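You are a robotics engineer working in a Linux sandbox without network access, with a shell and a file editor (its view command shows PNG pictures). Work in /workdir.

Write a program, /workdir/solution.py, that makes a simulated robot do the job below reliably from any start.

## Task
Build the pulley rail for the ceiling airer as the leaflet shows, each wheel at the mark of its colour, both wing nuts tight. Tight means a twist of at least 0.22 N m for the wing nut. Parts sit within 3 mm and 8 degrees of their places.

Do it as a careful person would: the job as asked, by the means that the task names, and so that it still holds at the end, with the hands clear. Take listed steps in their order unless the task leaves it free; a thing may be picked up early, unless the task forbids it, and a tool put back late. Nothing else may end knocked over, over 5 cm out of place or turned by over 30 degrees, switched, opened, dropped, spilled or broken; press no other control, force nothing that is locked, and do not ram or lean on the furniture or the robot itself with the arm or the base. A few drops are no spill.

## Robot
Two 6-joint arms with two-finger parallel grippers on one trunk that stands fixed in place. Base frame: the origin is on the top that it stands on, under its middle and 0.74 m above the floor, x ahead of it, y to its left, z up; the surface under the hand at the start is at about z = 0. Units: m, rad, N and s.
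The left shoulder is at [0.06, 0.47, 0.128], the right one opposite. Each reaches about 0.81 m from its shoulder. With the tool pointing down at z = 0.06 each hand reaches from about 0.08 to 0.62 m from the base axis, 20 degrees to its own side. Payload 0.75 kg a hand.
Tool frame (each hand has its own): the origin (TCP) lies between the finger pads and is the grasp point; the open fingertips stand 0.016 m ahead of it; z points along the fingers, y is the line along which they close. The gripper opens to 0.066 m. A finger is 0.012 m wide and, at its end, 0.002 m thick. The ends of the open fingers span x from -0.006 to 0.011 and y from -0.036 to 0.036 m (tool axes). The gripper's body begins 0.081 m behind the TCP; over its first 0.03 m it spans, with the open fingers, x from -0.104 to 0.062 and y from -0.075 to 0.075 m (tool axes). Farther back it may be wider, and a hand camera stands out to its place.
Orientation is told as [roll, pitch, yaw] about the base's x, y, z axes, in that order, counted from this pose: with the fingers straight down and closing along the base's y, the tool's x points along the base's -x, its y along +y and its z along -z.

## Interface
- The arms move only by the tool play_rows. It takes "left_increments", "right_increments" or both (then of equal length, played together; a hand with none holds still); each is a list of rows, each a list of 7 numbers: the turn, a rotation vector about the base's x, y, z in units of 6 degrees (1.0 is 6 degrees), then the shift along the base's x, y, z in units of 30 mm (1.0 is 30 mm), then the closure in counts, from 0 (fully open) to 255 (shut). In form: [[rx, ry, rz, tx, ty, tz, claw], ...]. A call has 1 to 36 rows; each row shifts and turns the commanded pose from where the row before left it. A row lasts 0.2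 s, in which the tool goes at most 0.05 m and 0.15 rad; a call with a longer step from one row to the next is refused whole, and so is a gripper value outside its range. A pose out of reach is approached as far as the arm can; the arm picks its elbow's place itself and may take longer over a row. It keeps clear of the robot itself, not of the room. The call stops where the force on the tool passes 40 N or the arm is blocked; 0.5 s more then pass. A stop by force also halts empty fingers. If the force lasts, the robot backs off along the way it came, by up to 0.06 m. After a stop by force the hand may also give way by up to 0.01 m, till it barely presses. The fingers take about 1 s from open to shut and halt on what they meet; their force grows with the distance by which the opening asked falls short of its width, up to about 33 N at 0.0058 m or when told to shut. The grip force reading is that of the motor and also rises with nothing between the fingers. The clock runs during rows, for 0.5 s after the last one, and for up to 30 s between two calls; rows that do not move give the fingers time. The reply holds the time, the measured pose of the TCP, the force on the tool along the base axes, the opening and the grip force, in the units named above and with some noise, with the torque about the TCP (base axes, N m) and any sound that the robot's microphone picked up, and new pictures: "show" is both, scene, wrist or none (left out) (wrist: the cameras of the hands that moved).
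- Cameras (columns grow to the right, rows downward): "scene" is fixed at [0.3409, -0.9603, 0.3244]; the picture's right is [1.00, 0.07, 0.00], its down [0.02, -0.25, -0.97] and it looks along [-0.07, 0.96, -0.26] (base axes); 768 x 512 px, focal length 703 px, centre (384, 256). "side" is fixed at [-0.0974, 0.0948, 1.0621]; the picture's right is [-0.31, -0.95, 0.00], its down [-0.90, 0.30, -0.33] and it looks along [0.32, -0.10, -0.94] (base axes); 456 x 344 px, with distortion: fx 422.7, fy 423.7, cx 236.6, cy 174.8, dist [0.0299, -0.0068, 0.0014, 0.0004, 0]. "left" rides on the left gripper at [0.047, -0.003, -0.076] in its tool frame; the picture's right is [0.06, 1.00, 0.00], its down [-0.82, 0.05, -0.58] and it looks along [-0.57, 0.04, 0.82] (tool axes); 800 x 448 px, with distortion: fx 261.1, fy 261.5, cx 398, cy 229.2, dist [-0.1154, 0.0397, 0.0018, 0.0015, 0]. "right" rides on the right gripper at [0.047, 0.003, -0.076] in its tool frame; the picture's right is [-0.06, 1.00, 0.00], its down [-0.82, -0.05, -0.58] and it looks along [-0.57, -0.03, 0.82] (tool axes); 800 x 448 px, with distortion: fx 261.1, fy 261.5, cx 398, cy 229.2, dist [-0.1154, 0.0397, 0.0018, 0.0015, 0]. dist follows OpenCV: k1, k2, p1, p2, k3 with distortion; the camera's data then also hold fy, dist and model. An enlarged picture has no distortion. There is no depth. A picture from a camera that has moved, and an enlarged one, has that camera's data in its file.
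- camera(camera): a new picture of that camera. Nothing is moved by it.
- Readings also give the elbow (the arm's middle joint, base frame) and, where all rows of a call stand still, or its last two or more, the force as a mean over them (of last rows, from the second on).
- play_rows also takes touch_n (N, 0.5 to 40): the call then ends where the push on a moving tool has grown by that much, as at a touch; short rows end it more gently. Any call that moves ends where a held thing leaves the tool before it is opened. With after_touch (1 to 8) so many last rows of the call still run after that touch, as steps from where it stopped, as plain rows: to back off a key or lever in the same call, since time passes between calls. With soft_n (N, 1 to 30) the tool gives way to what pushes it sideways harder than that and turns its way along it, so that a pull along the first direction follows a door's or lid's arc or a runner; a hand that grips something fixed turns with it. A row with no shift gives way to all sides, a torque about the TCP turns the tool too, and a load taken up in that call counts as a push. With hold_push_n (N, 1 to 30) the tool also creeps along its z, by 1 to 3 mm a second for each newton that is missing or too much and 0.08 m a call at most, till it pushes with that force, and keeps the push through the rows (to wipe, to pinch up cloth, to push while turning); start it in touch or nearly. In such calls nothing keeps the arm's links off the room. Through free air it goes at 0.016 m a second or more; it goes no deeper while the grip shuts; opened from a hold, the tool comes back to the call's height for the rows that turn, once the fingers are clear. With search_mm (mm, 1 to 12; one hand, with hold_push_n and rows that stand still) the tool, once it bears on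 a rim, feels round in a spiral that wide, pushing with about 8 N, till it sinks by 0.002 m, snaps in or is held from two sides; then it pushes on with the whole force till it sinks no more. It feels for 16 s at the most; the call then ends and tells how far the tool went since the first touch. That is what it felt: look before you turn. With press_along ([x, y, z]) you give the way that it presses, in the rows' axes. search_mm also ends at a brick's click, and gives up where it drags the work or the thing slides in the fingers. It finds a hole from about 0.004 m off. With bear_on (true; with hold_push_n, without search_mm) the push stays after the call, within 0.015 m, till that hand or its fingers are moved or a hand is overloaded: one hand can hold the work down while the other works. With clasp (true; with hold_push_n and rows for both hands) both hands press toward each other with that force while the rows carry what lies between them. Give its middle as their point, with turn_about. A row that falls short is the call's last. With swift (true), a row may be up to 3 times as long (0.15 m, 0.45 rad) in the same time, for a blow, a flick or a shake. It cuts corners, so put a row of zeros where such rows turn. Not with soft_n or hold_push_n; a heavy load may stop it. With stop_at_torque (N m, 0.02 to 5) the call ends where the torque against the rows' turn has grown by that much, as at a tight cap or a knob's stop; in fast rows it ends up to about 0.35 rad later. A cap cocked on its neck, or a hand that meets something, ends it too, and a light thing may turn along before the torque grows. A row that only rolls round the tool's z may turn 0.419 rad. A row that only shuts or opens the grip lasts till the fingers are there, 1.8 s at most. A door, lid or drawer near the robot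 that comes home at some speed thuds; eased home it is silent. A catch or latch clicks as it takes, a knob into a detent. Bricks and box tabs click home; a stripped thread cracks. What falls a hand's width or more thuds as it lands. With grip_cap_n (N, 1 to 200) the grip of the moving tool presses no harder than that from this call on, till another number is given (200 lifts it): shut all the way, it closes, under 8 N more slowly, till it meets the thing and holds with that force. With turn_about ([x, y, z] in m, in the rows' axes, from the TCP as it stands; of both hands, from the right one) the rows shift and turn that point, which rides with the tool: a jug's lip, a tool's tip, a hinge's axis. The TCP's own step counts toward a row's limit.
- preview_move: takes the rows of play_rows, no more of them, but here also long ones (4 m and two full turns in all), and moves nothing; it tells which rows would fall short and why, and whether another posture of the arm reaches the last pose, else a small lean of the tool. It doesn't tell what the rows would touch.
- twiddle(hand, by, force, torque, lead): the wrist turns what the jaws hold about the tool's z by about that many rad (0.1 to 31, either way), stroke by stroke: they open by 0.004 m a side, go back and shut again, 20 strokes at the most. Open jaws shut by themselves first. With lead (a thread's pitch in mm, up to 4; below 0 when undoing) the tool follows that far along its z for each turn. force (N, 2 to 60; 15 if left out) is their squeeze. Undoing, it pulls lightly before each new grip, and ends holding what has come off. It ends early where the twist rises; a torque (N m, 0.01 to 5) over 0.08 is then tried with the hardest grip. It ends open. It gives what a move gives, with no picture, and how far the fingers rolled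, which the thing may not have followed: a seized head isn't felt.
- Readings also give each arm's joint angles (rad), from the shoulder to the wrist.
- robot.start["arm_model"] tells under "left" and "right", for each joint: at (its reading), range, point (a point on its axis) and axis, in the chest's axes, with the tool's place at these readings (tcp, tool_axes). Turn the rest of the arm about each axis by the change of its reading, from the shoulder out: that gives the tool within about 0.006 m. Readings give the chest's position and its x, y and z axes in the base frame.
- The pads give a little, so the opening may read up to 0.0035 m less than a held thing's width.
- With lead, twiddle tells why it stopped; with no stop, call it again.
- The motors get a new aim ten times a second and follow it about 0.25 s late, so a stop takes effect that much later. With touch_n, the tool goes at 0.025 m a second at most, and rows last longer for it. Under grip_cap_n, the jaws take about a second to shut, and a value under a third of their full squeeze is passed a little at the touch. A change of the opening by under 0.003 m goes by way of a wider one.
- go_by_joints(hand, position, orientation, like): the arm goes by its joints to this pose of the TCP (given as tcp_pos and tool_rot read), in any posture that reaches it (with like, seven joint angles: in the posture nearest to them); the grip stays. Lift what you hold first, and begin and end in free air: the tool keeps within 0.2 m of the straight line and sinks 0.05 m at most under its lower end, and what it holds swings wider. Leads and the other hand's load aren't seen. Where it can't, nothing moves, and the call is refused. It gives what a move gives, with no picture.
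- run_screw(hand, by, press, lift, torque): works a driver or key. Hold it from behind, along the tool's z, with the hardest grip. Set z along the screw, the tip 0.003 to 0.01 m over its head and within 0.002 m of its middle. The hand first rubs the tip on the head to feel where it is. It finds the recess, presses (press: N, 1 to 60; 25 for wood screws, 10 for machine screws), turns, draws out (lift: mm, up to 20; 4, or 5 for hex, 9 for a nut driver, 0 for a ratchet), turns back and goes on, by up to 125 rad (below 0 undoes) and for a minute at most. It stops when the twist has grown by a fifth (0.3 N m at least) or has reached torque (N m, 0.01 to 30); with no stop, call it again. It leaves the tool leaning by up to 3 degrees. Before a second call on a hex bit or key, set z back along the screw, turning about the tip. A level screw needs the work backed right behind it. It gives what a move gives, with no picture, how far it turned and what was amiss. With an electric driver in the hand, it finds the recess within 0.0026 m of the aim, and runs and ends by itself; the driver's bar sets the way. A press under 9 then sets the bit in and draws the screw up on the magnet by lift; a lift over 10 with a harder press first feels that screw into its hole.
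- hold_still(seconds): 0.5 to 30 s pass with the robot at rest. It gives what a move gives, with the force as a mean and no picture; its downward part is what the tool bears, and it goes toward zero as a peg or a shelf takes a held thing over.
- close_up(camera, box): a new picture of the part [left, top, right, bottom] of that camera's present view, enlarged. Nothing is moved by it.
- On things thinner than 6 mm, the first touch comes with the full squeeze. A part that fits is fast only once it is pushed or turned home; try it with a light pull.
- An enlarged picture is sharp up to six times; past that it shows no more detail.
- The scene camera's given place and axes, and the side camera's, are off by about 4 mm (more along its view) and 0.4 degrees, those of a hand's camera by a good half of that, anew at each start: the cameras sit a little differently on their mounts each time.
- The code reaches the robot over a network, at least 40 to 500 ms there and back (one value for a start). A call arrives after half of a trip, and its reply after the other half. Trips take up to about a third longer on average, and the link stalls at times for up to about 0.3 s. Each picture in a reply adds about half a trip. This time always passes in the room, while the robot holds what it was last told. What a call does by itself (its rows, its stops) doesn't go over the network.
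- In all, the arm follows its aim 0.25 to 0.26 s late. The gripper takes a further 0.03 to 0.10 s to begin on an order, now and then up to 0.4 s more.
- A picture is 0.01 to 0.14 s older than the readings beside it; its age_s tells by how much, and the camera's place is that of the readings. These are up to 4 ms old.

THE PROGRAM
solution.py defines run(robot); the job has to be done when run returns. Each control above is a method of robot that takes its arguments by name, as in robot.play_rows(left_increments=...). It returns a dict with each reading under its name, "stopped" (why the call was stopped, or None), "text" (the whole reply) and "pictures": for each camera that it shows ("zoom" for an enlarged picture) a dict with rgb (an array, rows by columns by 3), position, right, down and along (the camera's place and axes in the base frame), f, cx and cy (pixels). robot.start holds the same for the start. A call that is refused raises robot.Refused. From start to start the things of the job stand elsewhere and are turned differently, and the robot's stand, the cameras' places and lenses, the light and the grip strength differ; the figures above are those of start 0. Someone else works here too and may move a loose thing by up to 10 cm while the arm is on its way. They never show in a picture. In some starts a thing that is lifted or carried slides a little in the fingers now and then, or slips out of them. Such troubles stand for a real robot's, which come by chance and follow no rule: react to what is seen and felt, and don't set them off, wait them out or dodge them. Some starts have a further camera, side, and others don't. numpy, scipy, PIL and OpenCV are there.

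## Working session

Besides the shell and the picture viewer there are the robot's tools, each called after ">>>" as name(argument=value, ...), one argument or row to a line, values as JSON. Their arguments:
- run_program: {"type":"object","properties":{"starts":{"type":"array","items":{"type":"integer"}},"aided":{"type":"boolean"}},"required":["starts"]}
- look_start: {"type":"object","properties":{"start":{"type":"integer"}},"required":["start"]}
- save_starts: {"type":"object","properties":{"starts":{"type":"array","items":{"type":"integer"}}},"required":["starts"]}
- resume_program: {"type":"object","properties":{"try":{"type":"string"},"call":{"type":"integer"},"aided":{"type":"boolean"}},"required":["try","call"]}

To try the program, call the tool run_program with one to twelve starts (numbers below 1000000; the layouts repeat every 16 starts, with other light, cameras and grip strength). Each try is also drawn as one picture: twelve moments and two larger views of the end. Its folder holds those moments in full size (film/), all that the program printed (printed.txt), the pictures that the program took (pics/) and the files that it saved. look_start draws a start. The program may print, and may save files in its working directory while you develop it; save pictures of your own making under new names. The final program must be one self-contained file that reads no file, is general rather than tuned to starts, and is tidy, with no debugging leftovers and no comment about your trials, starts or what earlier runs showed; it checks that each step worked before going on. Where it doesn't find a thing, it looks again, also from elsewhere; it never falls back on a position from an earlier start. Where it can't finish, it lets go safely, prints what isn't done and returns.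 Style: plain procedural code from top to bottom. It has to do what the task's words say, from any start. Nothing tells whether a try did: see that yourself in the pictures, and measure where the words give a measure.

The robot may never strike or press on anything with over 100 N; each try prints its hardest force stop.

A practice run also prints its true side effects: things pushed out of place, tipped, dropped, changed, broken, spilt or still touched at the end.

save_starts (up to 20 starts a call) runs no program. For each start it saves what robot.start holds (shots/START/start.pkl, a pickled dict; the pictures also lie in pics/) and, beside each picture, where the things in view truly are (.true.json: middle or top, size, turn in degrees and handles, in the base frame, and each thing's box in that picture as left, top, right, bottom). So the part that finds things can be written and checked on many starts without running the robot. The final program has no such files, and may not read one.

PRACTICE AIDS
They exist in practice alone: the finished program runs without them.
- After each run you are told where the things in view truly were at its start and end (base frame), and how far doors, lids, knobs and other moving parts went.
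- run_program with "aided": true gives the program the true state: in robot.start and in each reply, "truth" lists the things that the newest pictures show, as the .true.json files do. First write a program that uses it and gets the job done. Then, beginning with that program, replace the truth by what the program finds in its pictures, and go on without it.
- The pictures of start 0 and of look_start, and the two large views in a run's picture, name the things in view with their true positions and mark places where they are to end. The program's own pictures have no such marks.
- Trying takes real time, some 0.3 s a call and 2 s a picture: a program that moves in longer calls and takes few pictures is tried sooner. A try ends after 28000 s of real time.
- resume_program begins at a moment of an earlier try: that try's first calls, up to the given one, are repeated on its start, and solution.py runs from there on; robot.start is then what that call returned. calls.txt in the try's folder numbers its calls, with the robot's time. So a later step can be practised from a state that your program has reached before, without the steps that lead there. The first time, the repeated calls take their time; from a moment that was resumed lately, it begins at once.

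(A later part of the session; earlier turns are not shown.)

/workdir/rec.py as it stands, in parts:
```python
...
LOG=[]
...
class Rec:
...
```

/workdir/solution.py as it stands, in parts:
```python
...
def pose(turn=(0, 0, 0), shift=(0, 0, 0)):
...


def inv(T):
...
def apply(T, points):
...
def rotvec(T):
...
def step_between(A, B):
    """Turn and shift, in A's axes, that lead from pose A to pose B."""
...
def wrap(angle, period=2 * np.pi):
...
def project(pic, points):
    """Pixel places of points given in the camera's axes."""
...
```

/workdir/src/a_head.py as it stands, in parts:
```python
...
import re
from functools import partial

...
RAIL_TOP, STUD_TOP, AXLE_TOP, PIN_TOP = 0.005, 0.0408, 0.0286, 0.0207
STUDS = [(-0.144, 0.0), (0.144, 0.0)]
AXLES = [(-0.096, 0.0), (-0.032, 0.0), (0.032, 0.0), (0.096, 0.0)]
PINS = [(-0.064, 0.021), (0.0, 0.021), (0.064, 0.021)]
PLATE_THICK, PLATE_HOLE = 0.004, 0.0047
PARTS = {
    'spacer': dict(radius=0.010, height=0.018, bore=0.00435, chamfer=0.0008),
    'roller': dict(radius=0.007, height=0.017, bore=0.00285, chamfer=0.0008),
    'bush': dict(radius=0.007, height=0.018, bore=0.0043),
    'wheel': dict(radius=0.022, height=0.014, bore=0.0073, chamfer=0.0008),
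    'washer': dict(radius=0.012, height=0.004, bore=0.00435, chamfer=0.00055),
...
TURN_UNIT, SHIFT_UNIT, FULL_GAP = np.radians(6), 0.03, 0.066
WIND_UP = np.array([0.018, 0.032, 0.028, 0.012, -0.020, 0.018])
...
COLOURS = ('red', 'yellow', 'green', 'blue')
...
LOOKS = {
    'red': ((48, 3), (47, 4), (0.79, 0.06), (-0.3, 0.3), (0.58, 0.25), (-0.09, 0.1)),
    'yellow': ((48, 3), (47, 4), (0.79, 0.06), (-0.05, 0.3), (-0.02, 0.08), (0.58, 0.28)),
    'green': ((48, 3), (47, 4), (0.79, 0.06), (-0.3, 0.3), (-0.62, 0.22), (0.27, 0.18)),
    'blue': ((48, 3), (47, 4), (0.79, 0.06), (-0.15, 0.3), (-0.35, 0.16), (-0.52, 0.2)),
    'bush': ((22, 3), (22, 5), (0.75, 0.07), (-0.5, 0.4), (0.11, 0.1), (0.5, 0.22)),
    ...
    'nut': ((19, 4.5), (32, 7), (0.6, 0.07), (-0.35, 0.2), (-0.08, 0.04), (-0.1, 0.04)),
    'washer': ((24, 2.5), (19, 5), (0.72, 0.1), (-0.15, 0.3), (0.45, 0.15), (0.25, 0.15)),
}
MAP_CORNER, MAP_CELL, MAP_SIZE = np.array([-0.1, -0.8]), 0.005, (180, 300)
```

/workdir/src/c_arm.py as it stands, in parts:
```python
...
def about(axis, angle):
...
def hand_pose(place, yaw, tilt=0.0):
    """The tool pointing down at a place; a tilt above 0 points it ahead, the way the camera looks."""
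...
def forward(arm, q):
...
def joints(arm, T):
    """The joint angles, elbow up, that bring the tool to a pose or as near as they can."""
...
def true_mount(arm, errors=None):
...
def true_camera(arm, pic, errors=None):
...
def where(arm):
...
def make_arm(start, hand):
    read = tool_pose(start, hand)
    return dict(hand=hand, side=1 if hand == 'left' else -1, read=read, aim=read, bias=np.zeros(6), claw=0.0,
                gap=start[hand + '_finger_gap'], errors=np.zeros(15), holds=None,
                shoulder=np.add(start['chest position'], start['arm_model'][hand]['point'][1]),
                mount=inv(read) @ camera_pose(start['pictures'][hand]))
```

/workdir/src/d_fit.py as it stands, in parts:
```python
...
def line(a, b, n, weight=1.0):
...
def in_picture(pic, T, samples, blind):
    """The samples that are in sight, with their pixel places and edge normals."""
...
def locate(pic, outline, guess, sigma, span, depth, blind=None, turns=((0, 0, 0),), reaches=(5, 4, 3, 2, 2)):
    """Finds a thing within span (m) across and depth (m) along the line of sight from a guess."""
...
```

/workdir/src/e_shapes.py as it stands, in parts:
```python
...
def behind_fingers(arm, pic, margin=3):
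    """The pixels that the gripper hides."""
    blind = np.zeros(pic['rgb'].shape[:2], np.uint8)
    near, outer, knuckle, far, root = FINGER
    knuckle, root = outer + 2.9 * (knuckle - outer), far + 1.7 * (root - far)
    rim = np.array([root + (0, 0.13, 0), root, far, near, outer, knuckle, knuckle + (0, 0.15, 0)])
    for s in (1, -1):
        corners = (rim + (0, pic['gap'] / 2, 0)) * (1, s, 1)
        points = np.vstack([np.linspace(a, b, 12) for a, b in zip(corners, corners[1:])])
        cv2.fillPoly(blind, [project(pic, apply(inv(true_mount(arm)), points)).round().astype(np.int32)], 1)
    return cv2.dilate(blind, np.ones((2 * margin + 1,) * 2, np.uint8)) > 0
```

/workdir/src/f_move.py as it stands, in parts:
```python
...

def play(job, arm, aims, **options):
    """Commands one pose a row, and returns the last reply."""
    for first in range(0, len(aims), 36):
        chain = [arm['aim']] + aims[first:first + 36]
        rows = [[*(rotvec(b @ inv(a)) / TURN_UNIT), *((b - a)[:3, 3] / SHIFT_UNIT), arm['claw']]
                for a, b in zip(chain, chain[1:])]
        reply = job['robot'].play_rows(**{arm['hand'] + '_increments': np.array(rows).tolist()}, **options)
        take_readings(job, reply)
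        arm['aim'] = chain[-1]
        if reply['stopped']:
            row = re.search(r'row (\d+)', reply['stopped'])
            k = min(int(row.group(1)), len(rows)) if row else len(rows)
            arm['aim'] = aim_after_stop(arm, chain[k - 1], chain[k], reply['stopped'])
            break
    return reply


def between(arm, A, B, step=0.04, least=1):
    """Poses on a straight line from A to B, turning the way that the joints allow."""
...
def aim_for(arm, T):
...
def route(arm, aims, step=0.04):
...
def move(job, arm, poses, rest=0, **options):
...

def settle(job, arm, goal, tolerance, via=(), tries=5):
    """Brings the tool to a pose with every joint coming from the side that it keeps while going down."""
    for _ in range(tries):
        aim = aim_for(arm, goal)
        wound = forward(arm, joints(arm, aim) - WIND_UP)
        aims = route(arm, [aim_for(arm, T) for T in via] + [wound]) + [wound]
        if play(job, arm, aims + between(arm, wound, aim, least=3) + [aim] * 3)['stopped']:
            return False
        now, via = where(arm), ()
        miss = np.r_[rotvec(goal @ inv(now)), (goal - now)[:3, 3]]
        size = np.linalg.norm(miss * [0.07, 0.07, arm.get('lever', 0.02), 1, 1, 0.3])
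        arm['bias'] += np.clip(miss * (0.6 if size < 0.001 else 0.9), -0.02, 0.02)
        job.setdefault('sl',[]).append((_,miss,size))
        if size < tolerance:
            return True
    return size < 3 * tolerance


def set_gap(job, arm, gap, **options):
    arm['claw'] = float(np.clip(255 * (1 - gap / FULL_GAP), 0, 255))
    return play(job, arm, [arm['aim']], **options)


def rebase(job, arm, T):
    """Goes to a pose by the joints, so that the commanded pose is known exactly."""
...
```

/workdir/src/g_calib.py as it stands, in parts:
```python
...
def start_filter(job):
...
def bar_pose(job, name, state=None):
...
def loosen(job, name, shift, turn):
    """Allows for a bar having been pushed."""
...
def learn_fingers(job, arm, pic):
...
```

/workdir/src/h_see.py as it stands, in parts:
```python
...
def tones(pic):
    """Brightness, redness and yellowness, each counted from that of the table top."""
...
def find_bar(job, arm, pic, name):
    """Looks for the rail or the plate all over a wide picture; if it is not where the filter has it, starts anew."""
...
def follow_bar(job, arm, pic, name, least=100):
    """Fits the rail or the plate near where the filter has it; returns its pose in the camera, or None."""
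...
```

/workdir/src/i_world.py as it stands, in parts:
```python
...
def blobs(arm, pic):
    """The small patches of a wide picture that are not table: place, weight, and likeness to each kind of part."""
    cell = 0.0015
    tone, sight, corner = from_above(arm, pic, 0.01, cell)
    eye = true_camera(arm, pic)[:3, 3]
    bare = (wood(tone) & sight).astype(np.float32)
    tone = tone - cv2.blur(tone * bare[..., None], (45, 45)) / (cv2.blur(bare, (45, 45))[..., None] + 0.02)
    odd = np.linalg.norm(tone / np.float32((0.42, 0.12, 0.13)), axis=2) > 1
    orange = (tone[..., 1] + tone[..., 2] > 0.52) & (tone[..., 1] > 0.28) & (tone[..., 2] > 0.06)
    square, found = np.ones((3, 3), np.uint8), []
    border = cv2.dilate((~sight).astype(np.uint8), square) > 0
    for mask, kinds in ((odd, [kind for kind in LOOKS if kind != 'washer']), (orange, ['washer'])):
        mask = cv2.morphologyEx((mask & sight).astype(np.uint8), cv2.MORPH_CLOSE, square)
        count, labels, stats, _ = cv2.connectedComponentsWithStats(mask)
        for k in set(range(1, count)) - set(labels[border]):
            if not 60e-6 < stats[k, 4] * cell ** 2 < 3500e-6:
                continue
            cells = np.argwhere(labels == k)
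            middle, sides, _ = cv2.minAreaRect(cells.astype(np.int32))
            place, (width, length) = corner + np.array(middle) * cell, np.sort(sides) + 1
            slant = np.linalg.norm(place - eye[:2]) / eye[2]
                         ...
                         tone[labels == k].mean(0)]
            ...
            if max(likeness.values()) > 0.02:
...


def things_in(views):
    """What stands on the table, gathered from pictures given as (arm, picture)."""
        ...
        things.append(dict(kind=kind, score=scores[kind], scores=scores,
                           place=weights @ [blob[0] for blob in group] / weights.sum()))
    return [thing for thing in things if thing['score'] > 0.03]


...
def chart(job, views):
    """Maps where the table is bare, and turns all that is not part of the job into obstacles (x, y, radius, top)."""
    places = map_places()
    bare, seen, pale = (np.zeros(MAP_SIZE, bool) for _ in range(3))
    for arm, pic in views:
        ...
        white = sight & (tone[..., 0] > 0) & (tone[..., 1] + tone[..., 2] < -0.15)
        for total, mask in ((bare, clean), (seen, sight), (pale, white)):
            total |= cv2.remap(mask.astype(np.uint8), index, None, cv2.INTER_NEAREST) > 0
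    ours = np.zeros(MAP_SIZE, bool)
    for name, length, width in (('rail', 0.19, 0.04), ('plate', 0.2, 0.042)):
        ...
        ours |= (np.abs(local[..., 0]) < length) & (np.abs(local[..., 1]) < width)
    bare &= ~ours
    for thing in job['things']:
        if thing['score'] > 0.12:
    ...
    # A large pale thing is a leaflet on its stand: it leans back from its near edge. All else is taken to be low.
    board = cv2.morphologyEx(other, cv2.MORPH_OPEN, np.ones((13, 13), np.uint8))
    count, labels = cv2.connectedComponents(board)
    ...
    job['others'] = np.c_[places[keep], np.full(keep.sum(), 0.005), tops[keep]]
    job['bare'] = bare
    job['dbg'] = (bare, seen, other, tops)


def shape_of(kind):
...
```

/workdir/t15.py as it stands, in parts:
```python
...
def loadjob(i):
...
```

View /workdir/tmp/m1.png

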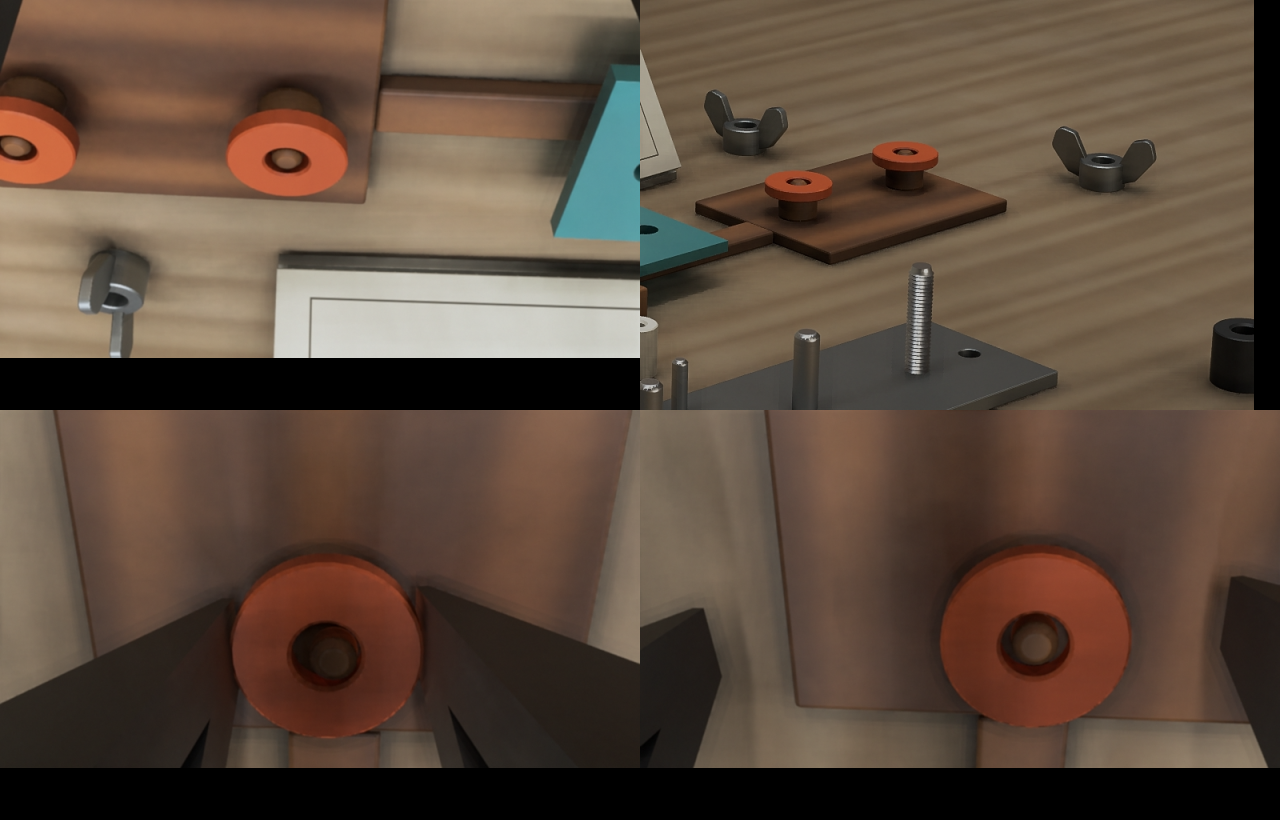

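```bash
cd /workdir; python3 - <<'EOF'
import re
def sub(f,a,b):
    s=open(f).read(); assert a in s,(f,a); open(f,'w').write(s.replace(a,b))
sub('src/i_world.py',"    orange = (tone[..., 1] + tone[..., 2] > 0.52) & (tone[..., 1] > 0.28) & (tone[..., 2] > 0.06)\n","")
sub('src/i_world.py',"    for mask, kinds in ((odd, [kind for kind in LOOKS if kind != 'washer']), (orange, ['washer'])):\n",
"""    masks = [(odd, [kind for kind in LOOKS if kind != 'washer'])]
    masks += [((tone[..., 1] > level) & (tone[..., 2] > 0.02), ['washer']) for level in (0.26, 0.33)]
    for mask, kinds in masks:
""")
sub('src/a_head.py',"((24, 2.5), (19, 5), (0.72, 0.1), (-0.15, 0.3), (0.45, 0.15), (0.25, 0.15))","((24.5, 2.5), (20, 5), (0.72, 0.1), (-0.1, 0.25), (0.41, 0.1), (0.14, 0.08))")
sub('src/i_world.py',"bare, seen, pale = (np.zeros(MAP_SIZE, bool) for _ in range(3))","bare, seen, pale = (np.zeros(MAP_SIZE) for _ in range(3))")
sub('src/i_world.py',"""        for total, mask in ((bare, clean), (seen, sight), (pale, white)):
            total |= cv2.remap(mask.astype(np.uint8), index, None, cv2.INTER_NEAREST) > 0
""","""        eye = true_camera(arm, pic)[:3, 3]
        weight = 1 / (0.15 + ((places - eye[:2]) ** 2).sum(2) / eye[2] ** 2)
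        for total, mask in ((bare, clean), (seen, sight), (pale, white)):
            total += weight * cv2.remap(mask.astype(np.uint8), index, None, cv2.INTER_NEAREST)
    bare, seen, pale = bare > 0.3 * seen, seen > 0, pale > 0.2 * seen
""")
sub('src/i_world.py',"np.ones((13, 13), np.uint8)","np.ones((21, 21), np.uint8)")
sub('src/i_world.py',"    job['bare'] = bare\n    job['dbg'] = (bare, seen, other, tops)","    job['charted'] = seen\n    job['dbg'] = (bare, seen, other, tops)  #D")
sub('src/i_world.py',"    bare &= ~ours\n","")
sub('src/i_world.py',"place=weights @ [blob[0] for blob in group] / weights.sum()))","place=weights @ [blob[0] for blob in group] / weights.sum(), yaw=0.0, z=None))")
sub('src/i_world.py',"    return [thing for thing in things if thing['score'] > 0.03]","    return [thing for thing in things if thing['score'] > 0.07]")
sub('src/e_shapes.py',"    return cv2.dilate(blind","""    if pic.get('load') is not None:
        points = apply(inv(true_mount(arm)), pic['load'])
        cv2.fillConvexPoly(blind, cv2.convexHull(project(pic, points[points[:, 2] > 0.015]).astype(np.int32)), 1)
    return cv2.dilate(blind""")
s=open('src/f_move.py').read()
i=s.index('def settle');j=s.index('def set_gap')
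s=s[:i]+'''def raised(T, height):
    return pose(shift=(0, 0, height)) @ T


def settle(job, arm, goal, tolerance, lever=0.02):
    """Creeps up on a pose, every joint coming from the side that it keeps while the tool goes down.

    The tool ends at about the goal's height; an error of yaw counts as it would at the end of the lever."""
    for _ in range(4):
        short = joints(arm, aim_for(arm, raised(goal, 0.005))) - SHORT_OF
        wound = forward(arm, short - WIND_UP)
        aims = route(arm, [wound]) + [wound] + between(arm, wound, forward(arm, short), least=5)
        for step in range(5):
            if play(job, arm, aims + aims[-1:])['stopped']:
                return False
            now = where(arm)
            miss, turn = (goal - now)[:3, 3], rotvec(goal @ inv(now))
            size = np.linalg.norm([miss[0], miss[1], lever * turn[2]])
            overshoot = joints(arm, now) - joints(arm, goal)
            job['trace'].append(round(size * 1e3, 1))  #D
            if step and (size < tolerance or miss[2] > 0.001) or overshoot[0] > 0.004 or step == 4:
                break
            aim = arm['aim'].copy()
            aim[:3, :3] = (about(2, 0.8 * turn[2]) @ aim)[:3, :3]
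            aim[:3, 3] += np.r_[(0.9 if step else 0.7) * miss[:2], min(0.55 * miss[2], -0.001)]
            aims = between(arm, arm['aim'], aim, least=3)
        arm['bias'] = np.r_[rotvec(arm['aim'] @ inv(arm['read'])), (arm['aim'] - arm['read'])[:3, 3]]
        if size < 1.3 * tolerance and np.linalg.norm(turn[:2]) < 0.014 and abs(miss[2]) < 0.004:
            return True
        job['trace'].append('|')  #D
    return size < 4 * tolerance


def sink(job, arm, height, force=7):
    """Goes straight down by a height or until it touches; tells whether it touched."""
    aims = between(arm, arm['aim'], raised(arm['aim'], -height), 0.004)
    return bool(play(job, arm, aims, touch_n=force)['stopped'])


def rise(job, arm, height):
    return play(job, arm, between(arm, arm['aim'], raised(arm['aim'], height), 0.01))


'''+s[j:]
open('src/f_move.py','w').write(s)
sub('src/c_arm.py',"                mount=inv(read)","                lens=start['pictures'][hand], mount=inv(read)")
s=open('src/h_see.py').read()
s=re.sub(r"(    job\['dbg'\] = .*)",r"\1  #D",s)
open('src/h_see.py','w').write(s)
EOF
cat >> src/a_head.py <<'EOF'
SHORT_OF = np.array([0.004, 0, 0, 0, 0, 0.009])
PAD = np.array([0.0035, 0, 0.009])
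GRIP_HEIGHT = {'spacer': 0.012, 'roller': 0.0115, 'bush': 0.012, 'wheel': 0.0085, 'washer': 0.0055, 'nut': 0.0072,
               'plate': 0.0035}
GRIP_WIDTH = {'spacer': 0.020, 'roller': 0.014, 'bush': 0.014, 'wheel': 0.044, 'washer': 0.024, 'nut': 0.015,
              'plate': 0.052}
TRAVEL_HEIGHT, PEG_HEIGHT = 0.085, 0.014
EOF
cat > src/j_plan.py <<'EOF'

# ---------------------------------------------------------------- choosing grasps and ways

def family(kind):
    return 'wheel' if kind in COLOURS else kind


def hold_of(kind, tilt):
    """The pose in the tool that a part gets when it is gripped with this tilt."""
    T = hand_pose((0, 0, 0), 0, tilt)
    dip = 0.0051 * np.sin(tilt) + 0.0054 * (np.cos(tilt) - 1)
    T[:3, 3] = (0.012 if kind == 'plate' else 0, 0, GRIP_HEIGHT[family(kind)] + dip) - T[:3, :3] @ PAD
    return inv(T)


def tool_at(hold, place, yaw):
    return pose((0, 0, yaw), place) @ inv(hold)


def open_gap(kind):
    return min(GRIP_WIDTH[family(kind)] + (0.018 if kind in ('bush', 'nut') else 0.014), FULL_GAP)


def gripper_points(gap):
    points = []
    for up in (0, 0.004, 0.009, 0.016, 0.026, 0.04, 0.06):
        for x in np.linspace(-0.001 - 0.35 * up, 0.0086 + 0.19 * up, 4):
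            points += [(x, s * (gap / 2 + y), 0.0144 - up) for s in (1, -1) for y in (0, 0.0016 + 0.5 * up)]
    points += [(x, y, -0.08) for x in (-0.035, 0, 0.035) for y in (-0.075, -0.05, 0.05, 0.075)]
    points += [(x, y, -0.08) for x in (-0.104, -0.07, 0.062) for y in (-0.03, 0, 0.03)]
    return np.array(points + [(x, y, -0.068) for x in (0.04, 0.06) for y in (-0.021, 0, 0.021)])


def obstacles(job, but=None):
    """Upright cylinders (x, y, radius, top): those known closely, and those known roughly."""
    close = [(*thing['place'], shape_of(thing['kind'])['radius'] + 0.004 * (thing['kind'] == 'bush') + 0.002,
              0.021) for thing in job['things'] if thing is not but]
    on_rail = [(x, y, radius, top) for places, radius, top in
               ((STUDS, 0.004, STUD_TOP), (AXLES, 0.004, AXLE_TOP), (PINS, 0.0025, PIN_TOP)) for x, y in places]
    on_rail += [(x, y, 0.012, RAIL_TOP) for x in np.linspace(-0.17, 0.17, 21) for y in (-0.019, 0, 0.019)]
    for kind, x, y, z in job['fitted']:
        if kind == 'plate':
            on_rail += [(x, 0, 0.026, z + PLATE_THICK) for x in np.linspace(-0.14, 0.14, 15)]
        else:
            on_rail.append((x, y, PARTS[kind]['radius'], z + PARTS[kind]['height']))
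    on_rail = np.array(on_rail)
    on_rail[:, :2] = apply(bar_pose(job, 'rail'), on_rail[:, :3] * (1, 1, 0))[:, :2]
    rest = [(*apply(bar_pose(job, 'plate'), (x, 0, 0))[:2], 0.029, 0.016) for x in np.linspace(-0.14, 0.14, 15)]
    rough = [(0, 0, 0.04, 1.0)] + [(*arm['shoulder'][:2], 0.07, 0.2) for arm in job['arms'].values()]
    return np.vstack([on_rail] + close + ([] if but == 'plate' else rest)), np.vstack([job['others'], rough])


def clearance(points, cylinders):
    middle = points[:, :2].mean(0)
    cylinders = cylinders[(np.linalg.norm(cylinders[:, :2] - middle, axis=1) < 0.24)
                          & (cylinders[:, 3] > points[:, 2].min() - 0.03)]
    if not len(cylinders):
        return 1.0
    x, y, radius, top = cylinders.T
    aside = np.hypot(points[:, :1] - x, points[:, 1:2] - y) - radius
    return np.maximum(aside, points[:, 2:] - top).min()


def crowding(points, close, rough):
    """A cost that grows as the points come near to obstacles."""
    tight, loose = clearance(points, close), clearance(points, rough)
    return 3 * max(1 - tight / 0.008, 0) ** 2 + 20 * (tight < 0) + 3 * max(1 - loose / 0.025, 0) ** 2


def strain(arm, T):
    """A cost that grows toward the ends of the arm's reach."""
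    q = joints(arm, T)
    if not 0.58 < q[2] < 2.95 or q[1] > 1.15 or abs(q[3]) > 1.3 or not 0.35 < q[4] < 2.1 or abs(q[5]) > 2.8:
        return np.inf
    return 0.05 * q[5] ** 2 + 0.1 * q[3] ** 2 + 2 * max(0.9 - q[2], 0) ** 2


def at_travel_height(T):
    return raised(T, max(TRAVEL_HEIGHT - T[2, 3], 0))


def ranked_yaws(arm, hold, place, gap, around, yaws=None):
    """The yaws with which the arm can hold a part at a place, as (cost, yaw), the best first."""
    points, ranked = gripper_points(gap), []
    for yaw in np.radians(np.arange(0, 360, 15)) if yaws is None else yaws:
        T = tool_at(hold, place, yaw)
        cost = max(strain(arm, T), strain(arm, at_travel_height(T)))
        if cost < np.inf:
            ranked.append((cost + crowding(apply(T, points), *around), yaw))
    return sorted(ranked) or [(np.inf, 0.0)]


def way_to(job, arm, goal, points=None):
    """Corners of the clearest way to a pose: up, across and down."""
    start, end = at_travel_height(where(arm)), at_travel_height(goal)
    points = gripper_points(arm['gap']) if points is None else points
    hub = (0.24, 0.2 * arm['side'], 0.13)
    ways = [[], [placed(end, start[:3, 3])], [placed(start, end[:3, 3])], [placed(start, hub), placed(end, hub)],
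            [raised(start, 0.06), raised(end, 0.06)]]
    rough, best = obstacles(job)[1], (np.inf, [])
    for number, corners in enumerate(ways):
        chain = [start] + corners + [end]
        poses = [T for a, b in zip(chain, chain[1:]) for T in between(arm, a, b)]
        cost = 0.05 * number + max(3 * max(1 - clearance(apply(T, points), rough) / 0.02, 0) ** 2
                                   + 10 * (joints(arm, T)[2] < 0.45) for T in poses)
        best = min(best, (cost, corners), key=lambda item: item[0])
        if cost < 0.3:
            break
    return [start] + best[1] + [end, goal]


def placed(T, place):
    T = T.copy()
    T[:3, 3] = place
    return T


def can_go(job, arm, poses):
    """Asks the robot whether it can keep clear of itself at the end of this way."""
    aims = route(arm, [aim_for(arm, T) for T in poses])
    chain = [arm['aim']] + aims[::-1][::len(aims) // 30 + 1][::-1]
    reply = job['robot'].preview_move(**{arm['hand'] + '_increments': rows_of(chain, arm['claw'])})
    job['trace'].append('' if 'every row is in reach' in reply['text'] else reply['text'][:300])  #D
    return 'every row is in reach' in reply['text']


def tilt_cost(tilt):
    return 2 * tilt + 3 * (tilt > 0.35)


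def plan_transfer(job, thing, seat):
    """Ways to bring a part to its seat, the best first: (cost, arm, tilt, yaws to pick it, who takes it over)."""
    kind = thing['kind']
    gap, place = open_gap(kind), np.r_[thing['place'], thing['z'] or 0]
    at_pick, at_seat = obstacles(job, thing), seat_obstacles(job, seat)
    yaws = thing['yaw'] + np.array([0, np.pi]) if kind == 'nut' and thing['z'] is not None else None
    picks, fits = [], {}
    for arm in job['arms'].values():
        for tilt in (0, 0.17, 0.33, 0.46, 0.6, 0.75):
            hold = hold_of(kind, tilt)
            picks.append((arm, tilt, ranked_yaws(arm, hold, place, gap, at_pick, yaws)))
            if tilt < (0.1 if kind == 'nut' else 0.35):
                fits[arm['hand'], tilt] = ranked_yaws(arm, hold, seat_place(job, seat), gap, at_seat)[0][0]
    taker = min(fits, key=lambda key: fits[key] + tilt_cost(key[1]))
    plans = []
    for arm, tilt, ranked in picks:
        direct, indirect = fits.get((arm['hand'], tilt), np.inf), 1 + fits[taker] + tilt_cost(taker[1])
        for cost, yaw in ranked[:6]:
            plans.append((cost + tilt_cost(tilt) + min(direct, indirect), arm, tilt, yaw,
                          None if direct <= indirect else job['arms'][taker[0]]))
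    return sorted((plan for plan in plans if plan[0] < np.inf), key=lambda plan: plan[0])


def seat_place(job, seat):
    return apply(bar_pose(job, 'rail'), seat[1:])


def seat_obstacles(job, seat):
    """The obstacles round a seat, without the pin itself and what is already on it."""
    close, rough = obstacles(job)
    own = (np.linalg.norm(close[:, :2] - seat_place(job, seat)[:2], axis=1) < 1e-4) | (close[:, 3] <= seat[3] + 1e-4)
    return close[~own], rough


def handover_spot(job, giver, taker, kind, hold):
    """A clear place on the table, and a yaw, at which one hand can leave a part for the other."""
    close, rough = obstacles(job)
    solid, spots = np.vstack([close, rough]), []
    for x in np.arange(0.1, 0.46, 0.015):
        for y in np.arange(-0.2, 0.21, 0.015):
            room = (np.hypot(solid[:, 0] - x, solid[:, 1] - y) - solid[:, 2]).min()
            far = np.linalg.norm(taker['shoulder'][:2] - (x, y))
            if room > shape_of(kind)['radius'] + 0.012:
                spots.append((30 * max(0.055 - room, 0) + 15 * max(far - 0.52, 0) + 0.5 * abs(y) + 5 * max(0.16 - x, 0)
                              + 15 * max(np.linalg.norm(giver['shoulder'][:2] - (x, y)) - 0.52, 0), x, y))
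    best = (np.inf, None, 0.0)
    for cost, x, y in sorted(spots)[:40]:
        if cost > best[0]:
            break
        for give, yaw in ranked_yaws(giver, hold, (x, y, 0), open_gap(kind), (close, rough))[:4 if kind == 'nut' else 1]:
            take = ranked_yaws(taker, hold_of(kind, 0), (x, y, 0), open_gap(kind), (close, rough),
                               yaw + np.array([0, np.pi]) if kind == 'nut' else None)[0][0]
            best = min(best, (cost + give + take, np.array([x, y, 0]), yaw), key=lambda item: item[0])
    return best[1:]
EOF
python3 - <<'EOF'
def sub(f,a,b):
    s=open(f).read(); assert a in s,(f,a); open(f,'w').write(s.replace(a,b))
sub('/workdir/src/f_move.py',"""        rows = [[*(rotvec(b @ inv(a)) / TURN_UNIT), *((b - a)[:3, 3] / SHIFT_UNIT), arm['claw']]
                for a, b in zip(chain, chain[1:])]
        reply = job['robot'].play_rows(**{arm['hand'] + '_increments': np.array(rows).tolist()}, **options)""","""        rows = rows_of(chain, arm['claw'])
        reply = job['robot'].play_rows(**{arm['hand'] + '_increments': rows}, **options)""")
sub('/workdir/src/f_move.py',"def play(","""def rows_of(chain, claw):
    return [np.r_[rotvec(b @ inv(a)) / TURN_UNIT, (b - a)[:3, 3] / SHIFT_UNIT, claw].tolist()
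            for a, b in zip(chain, chain[1:])]


def play(""")
EOF
cat > src/k_look.py <<'EOF'

# ---------------------------------------------------------------- looking

def noted(arm, pic):
    """A picture, with what the hand was doing when it was taken."""
    pic = dict(pic, gap=arm['gap'], load=None)
    if arm['holds']:
        pic['load'] = apply(arm['holds']['pose'], hull_of(arm['holds']['kind']))
    return pic


def hull_of(kind):
    if kind == 'plate':
        return np.array([(x, y, z) for x in np.linspace(-0.16, 0.16, 33) for y in (-0.027, 0.027) for z in (0, 0.004)])
    part = shape_of(kind)
    return np.vstack([arc((0, 0, z), 0.001 + part['radius'] + 0.004 * (kind == 'bush' and z == 0), 16)[:, :3]
                      for z in (0, part['height'])])


def wide_picture(job, arm):
    return noted(arm, job['robot'].camera(camera=arm['hand'])['pictures'][arm['hand']])


def enlarged(job, arm, middle, times):
    half = np.array([400, 224]) / times
    middle = np.clip(middle, half, (800, 448) - half)
    box = [int(v) for v in np.r_[middle - half, middle + half]]
    return noted(arm, job['robot'].close_up(camera=arm['hand'], box=box)['pictures']['zoom'])


def picture_of(job, arm, point, radius):
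    """An enlarged picture of what lies within a radius of a point."""
    point = apply(inv(where(arm) @ true_mount(arm)), point)
    return enlarged(job, arm, project(arm['lens'], point), np.clip(224 * point[2] / (radius * arm['lens']['f']), 1.5, 5.5))


def view_from(job, arm, T):
    reply = move(job, arm, way_to(job, arm, T) if job['things'] else [T], rest=2, show='wrist')
    return noted(arm, reply['pictures'][arm['hand']])


def park(job, arm):
    if np.linalg.norm(where(arm)[:2, 3] - (0.22, 0.42 * arm['side'])) > 0.03:
        move(job, arm, way_to(job, arm, hand_pose((0.22, 0.42 * arm['side'], 0.2), 0)))


def take_turn(job, arm):
    """Gets the other arm out of the way."""
    for other in job['arms'].values():
        if other is not arm:
            park(job, other)


def see_bars(job, arm, pic):
    """Fits rail and plate in a wide picture; tells whether it showed the rail."""
    shown = {}
    for name in ('rail', 'plate'):
        if name != 'plate' or job['plate_rests']:
            shown[name] = name in job['found'] and follow_bar(job, arm, pic, name) is not None
            if not shown[name] and name not in job['found']:
                shown[name] = find_bar(job, arm, pic, name)
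            job['trace'].append((name[0], shown[name], job.pop('dbg', None)))  #D
    return shown['rail']


def calibrate(job, arm):
    """Learns how the camera sits on the hand, and the joints' offsets from several views of the rail."""
    side, views = arm['side'], []
    take_turn(job, arm)
    for x, y, z in ((0.28, 0.09, 0.22), (0.22, 0.06, 0.24), (0.34, 0.12, 0.22), (0.26, 0.16, 0.27)):
        set_gap(job, arm, 0.03)
        move(job, arm, [hand_pose((x, side * y, z), 0)])
        learn_fingers(job, arm, enlarged(job, arm, (398, 185), 3))
        set_gap(job, arm, FULL_GAP)
        views.append(wide_picture(job, arm))
        if find_bar(job, arm, views[-1], 'rail'):
            break
    else:
        raise Setback('the rail was not found')
    job['trace'].append(job.pop('dbg', None))  #D
    x, y, _ = job['state'][SLOTS['rail']]
    for dx, dy, z, yaw, tilt in ((0, 0.11, 0.13, 0, 0), (0, 0.14, 0.12, -1.57, 0), (0.03, 0.14, 0.13, 1.2, 0),
                                 (-0.03, 0.09, 0.11, -0.9, 0.3)):
        for inward in (0, 0.03, 0.06, 0.09):
            T = hand_pose((x + dx, y + side * (dy + inward), z), side * yaw, tilt)
            if strain(arm, T) < np.inf:
                see_bars(job, arm, view_from(job, arm, T))
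                break
    return views


def survey(job, arm, shift=0.0):
    """Wide pictures of this arm's side of the table."""
    take_turn(job, arm)
    stations = [(0.37, 0.11, 0.23, 0), (0.24, 0.08, 0.22, -0.1), (0.16, 0.15, 0.22, -0.45), (0.18, 0.3, 0.24, -0.3),
                (0.28, 0.28, 0.25, 0), (0.43, 0.25, 0.27, 0), (0.47, 0.38, 0.28, 0.1), (0.3, 0.46, 0.26, -0.1)]
    views = []
    for x, y, z, tilt in stations:
        views.append(view_from(job, arm, hand_pose((x - shift, arm['side'] * (y + shift), z), 0, tilt)))
        see_bars(job, arm, views[-1])
    return [(arm, pic) for pic in views]


def read_marks(job, views):
    """The colour of the mark at each axle."""
    samples = [[] for _ in AXLES]
    for arm, pic in views:
        T, blind = inv(true_camera(arm, pic)) @ bar_pose(job, 'rail'), behind_fingers(arm, pic)
        for found, (x, _) in zip(samples, AXLES):
            uv = in_picture(pic, T, line((x - 0.007, -0.022, RAIL_TOP), (x + 0.007, -0.022, RAIL_TOP), 5), blind)[1]
            found += [tones(pic)[v, u, 1:] for u, v in uv.round().astype(int)]
    if not all(samples):
        raise Setback('the marks on the rail were not seen')
    hues = [np.arctan2(*(np.median(found, axis=0) + (0.11, 0.14))[::-1]) for found in samples]
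    known = {colour: np.arctan2(LOOKS[colour][5][0] + 0.14, LOOKS[colour][4][0] + 0.11) for colour in COLOURS}
    job['trace'].append((np.round(hues, 2), known))  #D
    return min(permutations(COLOURS), key=lambda order: sum(wrap(h - known[c]) ** 2 for h, c in zip(hues, order)))


def outline_of(kind):
    return plate_outline if kind == 'plate' else nut_outline if kind == 'nut' else partial(round_outline, family(kind))


def see_part(job, arm, kind, T, span):
    """The pose of a part that stands within span of the pose T, or None."""
    part = shape_of(kind)
    pic = picture_of(job, arm, apply(T, (0, 0, part['height'] / 2)), part['radius'] + 0.006 + span)
    camera = true_camera(arm, pic)
    turns = [(0, 0, a) for a in np.arange(0, np.pi, 0.2)] if kind == 'nut' else [(0, 0, 0)]
    seen, share, _ = locate(pic, outline_of(kind), inv(camera) @ T, [0.02, 0.02, 3] + [span] * 2 + [0.01], span,
                            span / 2 + 0.002, behind_fingers(arm, pic), turns)
    seen = camera @ seen
    job['trace'].append(('see', round(share, 2), ((seen - T)[:3, 3] * 1e3).round(1), np.degrees(seen[:2, 2]).round(1)))  #D
    return seen if share > 0.5 and seen[2, 2] > 0.995 else None


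def see_held(job, arm):
    """Measures how the part lies in the fingers."""
    held = arm['holds']
    kind, mount = held['kind'], true_mount(arm)
    part = shape_of(kind)
    pic = picture_of(job, arm, apply(where(arm) @ held['pose'], (0, 0, part['height'] / 2)), part['radius'] + 0.009)
    pic['load'] = None
    turns = [(0, a, 0) for a in (0, -0.12, 0.12, -0.25, 0.25)]
    seen, share, _ = locate(pic, outline_of(kind), inv(mount) @ held['pose'], [0.03, 0.15, 0.1] + [0.005] * 3, 0.006,
                            0.005, behind_fingers(arm, pic), turns)
    job['trace'].append(('held', round(share, 2), (step_between(held['pose'], mount @ seen) * ([57.3] * 3 + [1e3] * 3)).round(1)))  #D
    if share > 0.45:
        held['pose'] = mount @ seen
    return share > 0.45


def see_rail(job, arm):
    """Brings the rail's place up to date from where the hand stands."""
    loosen(job, 'rail', 0.002, 0.008)
    seen = follow_bar(job, arm, enlarged(job, arm, (398, 135), 1.8), 'rail', 60)
    job['trace'].append(('rail', job.pop('dbg', None)))  #D
    return seen is not None
EOF
cat > src/l_steps.py <<'EOF'

# ---------------------------------------------------------------- picking and placing

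def upright_hold(arm, place, yaw):
    """The tool's pose that puts the held part upright at a place."""
    return tool_at(arm['holds']['pose'], place, yaw)


def part_pose(arm):
    return where(arm) @ arm['holds']['pose']


def still_held(arm):
    return abs(arm['gap'] - GRIP_WIDTH[family(arm['holds']['kind'])] + 0.001) < 0.0035


def carry(job, arm, goal):
    move(job, arm, way_to(job, arm, goal), rest=1)
    if not still_held(arm):
        raise Setback('the %s slipped out of the fingers' % arm['holds']['kind'])


def let_go(job, arm):
    set_gap(job, arm, open_gap(arm['holds']['kind']))
    arm['holds'] = None
    rise(job, arm, 0.045)


def pick(job, arm, thing, tilt, yaw):
    """Looks at a part, grips it and lifts it; False if it was not where it was thought to be."""
    kind = thing['kind']
    hold, height = hold_of(kind, tilt), shape_of(kind)['height']
    place = np.r_[thing['place'], thing['z'] if thing['z'] is not None else PEG_HEIGHT * (kind == 'washer')]
    arm['claw'] = 255 * (1 - max(open_gap(kind), 0.04) / FULL_GAP)
    for span in (0.016, 0.008):
        move(job, arm, way_to(job, arm, raised(tool_at(hold, place, yaw), 0.045)) if span > 0.01 else
             [raised(tool_at(hold, place, yaw), 0.04)], rest=2)
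        seen = see_part(job, arm, kind, pose((0, 0, thing['yaw']), place), span)
        if seen is None:
            return False
        moved, place = np.linalg.norm(seen[:2, 3] - place[:2]), seen[:3, 3]
        thing['place'] = place[:2]
        if moved < 0.008:
            break
    grasp = tool_at(hold, place, yaw)
    arm['claw'] = 255 * (1 - open_gap(kind) / FULL_GAP)
    settle(job, arm, raised(grasp, height + 0.011 - GRIP_HEIGHT[family(kind)]), 0.0008)
    sink(job, arm, where(arm)[2, 3] - grasp[2, 3])
    job['trace'].append(('at', ((where(arm) - grasp)[:3, 3] * 1e3).round(1)))  #D
    if where(arm)[2, 3] - grasp[2, 3] > 0.003:
        rise(job, arm, 0.04)
        return False
    set_gap(job, arm, 0)
    arm['holds'] = dict(kind=kind, pose=inv(where(arm)) @ pose((0, 0, yaw), place))
    job['trace'].append(('gap', arm['gap']))  #D
    if not still_held(arm):
        let_go(job, arm)
        return False
    job['things'] = [other for other in job['things'] if other is not thing]
    rise(job, arm, 0.03)
    return True


def put_down(job, arm, place, yaw):
    """Stands the held part on the table."""
    kind = arm['holds']['kind']
    carry(job, arm, upright_hold(arm, place + (0, 0, 0.03), yaw))
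    see_held(job, arm)
    settle(job, arm, upright_hold(arm, place + (0, 0, 0.006), yaw), 0.003)
    sink(job, arm, part_pose(arm)[2, 3] + 0.004, 5)
    job['trace'].append(('down', (part_pose(arm)[2, 3] * 1e3).round(1)))  #D
    place = part_pose(arm)[:2, 3]
    let_go(job, arm)
    job['things'].append(dict(kind=kind, score=1.0, scores={kind: 1.0}, place=place, yaw=yaw, z=0.0))


def pin_top(seat):
    return STUD_TOP if seat[1:3] in STUDS else PIN_TOP if seat[1:3] in PINS else AXLE_TOP


def line_up(job, arm, seat, yaw, first):
    """Brings the held part just over its pin, by what the hand's camera shows of both."""
    over = (seat[0], seat[1], seat[2], pin_top(seat))
    goal = upright_hold(arm, seat_place(job, over) + (0, 0, 0.016), yaw)
    if first:
        carry(job, arm, goal)
    else:
        move(job, arm, [goal], rest=2)
    if not see_rail(job, arm) or not see_held(job, arm):
        return False
    return settle(job, arm, upright_hold(arm, seat_place(job, over) + (0, 0, 0.004), yaw), 0.0005)


def push_on(job, arm, seat):
    """Slides the held part down its pin; tells whether it got to its seat."""
    for force in (6, 9, 13):
        before = part_pose(arm)[2, 3]
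        sink(job, arm, before - seat[3] + 0.002, force)
        height = part_pose(arm)[2, 3]
        job['trace'].append(('z', ((part_pose(arm)[:3, 3] - seat_place(job, seat)) * 1e3).round(1)))  #D
        if height < seat[3] + 0.0015:
            return True
        if before - height < 0.0007 and height > pin_top(seat) - 0.003:
            break
    return False


def insert(job, arm, seat):
    kind = arm['holds']['kind']
    yaw = ranked_yaws(arm, arm['holds']['pose'], seat_place(job, seat), open_gap(kind), seat_obstacles(job, seat))[0][1]
    job['trace'].append(('yaw', round(np.degrees(wrap(yaw - job['state'][32])))))  #D
    for attempt in range(5):
        if line_up(job, arm, seat, yaw, attempt == 0) and push_on(job, arm, seat):
            let_go(job, arm)
            job['fitted'].append((family(kind),) + seat[1:])
            see_part(job, arm, kind, pose(shift=seat_place(job, seat)), 0.004)
            return
        rise(job, arm, max(pin_top(seat) - part_pose(arm)[2, 3], 0) + 0.015)
    raise Setback('the %s does not go on its pin' % kind)


def fetch(job, seat, wanted):
    """Gets a part for a seat into a hand that can fit it, by way of the table if need be."""
    kind = seat[0]
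    for _ in range(6):
        likely = sorted((thing for thing in job['things'] if thing['kind'] == kind), key=lambda t: -t['score'])[:wanted]
        if not likely:
            raise Setback('no %s was found' % kind)
        thing = max(likely, key=lambda t: t['place'][1] + (t['z'] is not None))
        for _, arm, tilt, yaw, taker in plan_transfer(job, thing, seat)[:12]:
            take_turn(job, arm)
            grasp = tool_at(hold_of(kind, tilt), np.r_[thing['place'], 0.02], yaw)
            if can_go(job, arm, way_to(job, arm, grasp)):
                break
        else:
            raise Setback('the %s is out of reach' % kind)
        say(job, kind, thing['place'].round(3), arm['hand'], tilt, round(np.degrees(yaw)), round(_, 2), 'over' if taker else '')  #D
        if not pick(job, arm, thing, tilt, yaw):
            raise Setback('the %s was not picked' % kind)
        if taker is None:
            return arm
        put_down(job, arm, *handover_spot(job, arm, taker, kind, arm['holds']['pose']))
    raise Setback('no %s could be fetched' % kind)
EOF
cat > src/z_run.py <<'EOF'


def say(job, *words):  #D
    print('   ', ' '.join(str(t) for t in job['trace']).replace('np.float64', '').replace('np.float32', '').replace('array', '').replace("'", '').replace(', ', ',').replace('  ', ' '))  #D
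    job['trace'].clear()  #D
    print('[%d]' % (len(LOG) - 1), *words)  #D


def prepare(robot):
    job = dict(robot=robot, arms={hand: make_arm(robot.start, hand) for hand in ('left', 'right')}, found=set(),
               fitted=[], things=[], others=np.zeros((0, 4)), plate_rests=True)
    job['trace'] = []  #D
    start_filter(job)
    for arm in job['arms'].values():
        rebase(job, arm, hand_pose((0.22, 0.42 * arm['side'], 0.22), 0))
    views = []
    for arm in job['arms'].values():
        views += [(arm, pic) for pic in calibrate(job, arm)]
        views += survey(job, arm)
        move(job, arm, [hand_pose((0.22, 0.42 * arm['side'], 0.22), 0)])
        say(job, 'calibrated', np.degrees(arm['errors'][:6]).round(1))  #D
    job['things'] = things_in(views)
    chart(job, views)
    job['marks'] = read_marks(job, views)
    say(job, job['marks'], [(t['kind'], round(float(t['score']), 2)) for t in job['things']])  #D
    return job


def seats_of(job):
    """The leaflet's steps; each seat is a kind of part and its place on the rail."""
    def leftmost_first(kind, places, z):
        return sorted(((kind, x, y, z) for x, y in places), key=lambda seat: -seat_place(job, seat)[1])
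    return (leftmost_first('spacer', STUDS, RAIL_TOP) + leftmost_first('roller', PINS, RAIL_TOP)
            + leftmost_first('bush', AXLES, RAIL_TOP)
            + [(colour, x, y, RAIL_TOP + 0.002) for colour, (x, y) in zip(job['marks'], AXLES)])


def run(robot):
    robot = Rec(robot)  #D
    job = prepare(robot)
    seats = seats_of(job)
    try:
        for number, seat in enumerate(seats):
            checkpoint(job, number)  #D
            insert(job, fetch(job, seat, sum(other[0] == seat[0] for other in seats[number:])), seat)
        checkpoint(job, len(seats))  #D
    except Setback as setback:
        say(job, 'Not done:', setback)
EOF
cat >> src/a_head.py <<'EOF'


class Setback(Exception):
    """A step that did not work."""
EOF
sed -i 's/^from functools import partial/&\nfrom itertools import permutations/' src/a_head.py
cat >> rec.py <<'EOF'
def checkpoint(job,number):
    pickle.dump(({k:v for k,v in job.items() if k!='robot'},len(LOG)-1),open('ck%02d.pkl'%number,'wb'))
    say(job,'step',number)
EOF
cat > build.sh <<'EOF'
#!/bin/bash
cd /workdir
cat src/[a-y]_*.py rec.py src/z_run.py $1 > solution.py
python3 -m py_compile solution.py
EOF
chmod +x build.sh; ./build.sh; python3 t16.py
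cat > t18.py <<'EOF'
from k import *
from t15 import loadjob
import time
for i in (3,7):
    job,V=loadjob(i);job['trace']=[]
    views=[(job['arms'][V[k][0]],V[k][1]) for k in(0,1,2,3,6,7,9,10,11,12,15,16)]
    job['things']=things_in(views);chart(job,views);job['marks']=read_marks(job,views);print(job['marks'],job['trace'])
    exec(open('src/z_run.py').read())
    seats=seats_of(job)
    for n,seat in enumerate(seats):
        t=time.time();kind=seat[0]
        likely=sorted((x for x in job['things'] if x['kind']==kind),key=lambda t:-t['score'])[:sum(o[0]==kind for o in seats[n:])]
        th=max(likely,key=lambda t:t['place'][1]);P=plan_transfer(job,th,seat);c,arm,tilt,yaw,tk=P[0]
        job['things']=[x for x in job['things'] if x is not th]
        print(kind,th['place'],arm['hand'],tilt,round(np.degrees(yaw)),round(c,2),handover_spot(job,arm,tk,kind,hold_of(kind,tilt)) if tk else '',round(time.time()-t,1))
        job['fitted'].append((family(kind),)+seat[1:])
EOF
python3 t18.py
```

```text
0 1.1 red:0.71 yellow:0.66 green:0.42 blue:0.69 bush:0.59,0.56,0.38,0.27 roller:0.72,0.58,0.45 spacer:0.54,0.35 nut:0.71,0.57 washer:0.55,0.42
1 0.9 red:0.66 yellow:0.77 green:0.74 blue:0.78 bush:0.48,0.47,0.31,0.31 roller:0.56,0.52,0.50 spacer:0.48,0.46 nut:0.38,0.28 washer:0.59,0.42
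2 0.9 red:0.74 yellow:0.79 green:0.67 blue:0.60 bush:0.63,0.56,0.55,0.53 roller:0.59,0.58,0.44,0.18 spacer:0.60,0.55 nut:0.59,0.57 washer:0.60,0.58
3 0.9 red:0.54 yellow:0.47 green:0.74 blue:0.76 bush:0.47,0.35,0.31,0.19 roller:0.78,0.67,0.52 spacer:0.72,0.30 nut:0.52,0.52 washer:0.51,0.29
4 0.9 red:0.66 yellow:0.73 green:0.71 blue:0.70 bush:0.59,0.41,0.29,0.24 roller:0.65,0.64,0.60 spacer:0.75,0.47 nut:0.58,0.54 washer:0.51,0.44
5 0.9 red:0.71 yellow:0.67 green:0.53 blue:0.81 bush:0.62,0.55,0.50,0.42 roller:0.67,0.60,0.52 spacer:0.65,0.41 nut:0.54,0.53 washer:0.50,0.50
6 0.9 red:0.55 yellow:0.65 green:0.58 blue:0.57 bush:0.55,0.48,0.37,0.33 roller:0.54,0.48,0.45 spacer:0.73,0.48 nut:0.56,0.52 washer:0.54,0.43
7 0.9 red:0.52 yellow:0.50 green:0.68 blue:0.75 bush:0.52,0.50,0.42,0.41 roller:0.55,0.55,0.49 spacer:0.53,0.31 nut:0.58,0.58 washer:0.41,0.21
('red', 'yellow', 'green', 'blue') [(array([-0.  ,  1.53,  2.57, -2.29]), {'red': np.float64(0.07233733053859501), 'yellow': np.float64(1.446441332248135), 'green': np.float64(2.464465081052801), 'blue': np.float64(-2.1341125882868646)})]
spacer [ 0.304 -0.277] right 0.33 45 0.67  0.1
spacer [ 0.504 -0.433] right 0 0 0.0  0.1
roller [ 0.084 -0.238] right 0 90 0.03  0.1
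roller [ 0.351 -0.277] right 0 30 0.0  0.1
roller [ 0.243 -0.308] right 0 45 0.0  0.1
bush [0.353 0.323] left 0 315 0.01  0.1
bush [0.202 0.169] left 0 300 0.0  0.1
bush [0.494 0.007] left 0.33 330 0.82  0.1
bush [ 0.224 -0.149] right 0 60 0.0  0.1
red [0.319 0.183] left 0 315 0.0  0.1
yellow [ 0.131 -0.009] left 0 315 0.02  0.1
green [0.332 0.262] left 0.33 330 0.67  0.1
blue [0.158 0.26 ] left 0 300 1.0 (array([ 0.19 , -0.005,  0.   ]), np.float64(4.974188368183839)) 0.2
('red', 'yellow', 'green', 'blue') [(array([ 0.01,  1.63,  2.61, -2.28]), {'red': np.float64(0.07233733053859501), 'yellow': np.float64(1.446441332248135), 'green': np.float64(2.464465081052801), 'blue': np.float64(-2.1341125882868646)})]
spacer [ 0.316 -0.364] right 0.17 15 0.52  0.1
spacer [ 0.273 -0.426] right 0 15 0.0  0.1
roller [ 0.279 -0.287] right 0 45 0.02  0.1
roller [ 0.171 -0.321] right 0 60 0.0  0.1
roller [ 0.385 -0.415] right 0 15 0.0  0.1
bush [0.284 0.333] left 0 330 0.0  0.1
bush [0.09  0.326] left 0 285 0.2  0.1
bush [0.653 0.212] left 0.75 285 5.71 (array([ 0.205, -0.02 ,  0.   ]), np.float64(0.0)) 0.5
bush [0.106 0.034] right 0 15 0.75  0.1
red [0.351 0.19 ] left 0 315 0.0  0.1
yellow [0.252 0.201] left 0 300 0.0  0.1
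green [0.422 0.292] left 0.17 330 0.4  0.1
blue [0.17  0.208] left 0 300 1.0 (array([ 0.19 , -0.005,  0.   ]), np.float64(4.974188368183839)) 0.1
```

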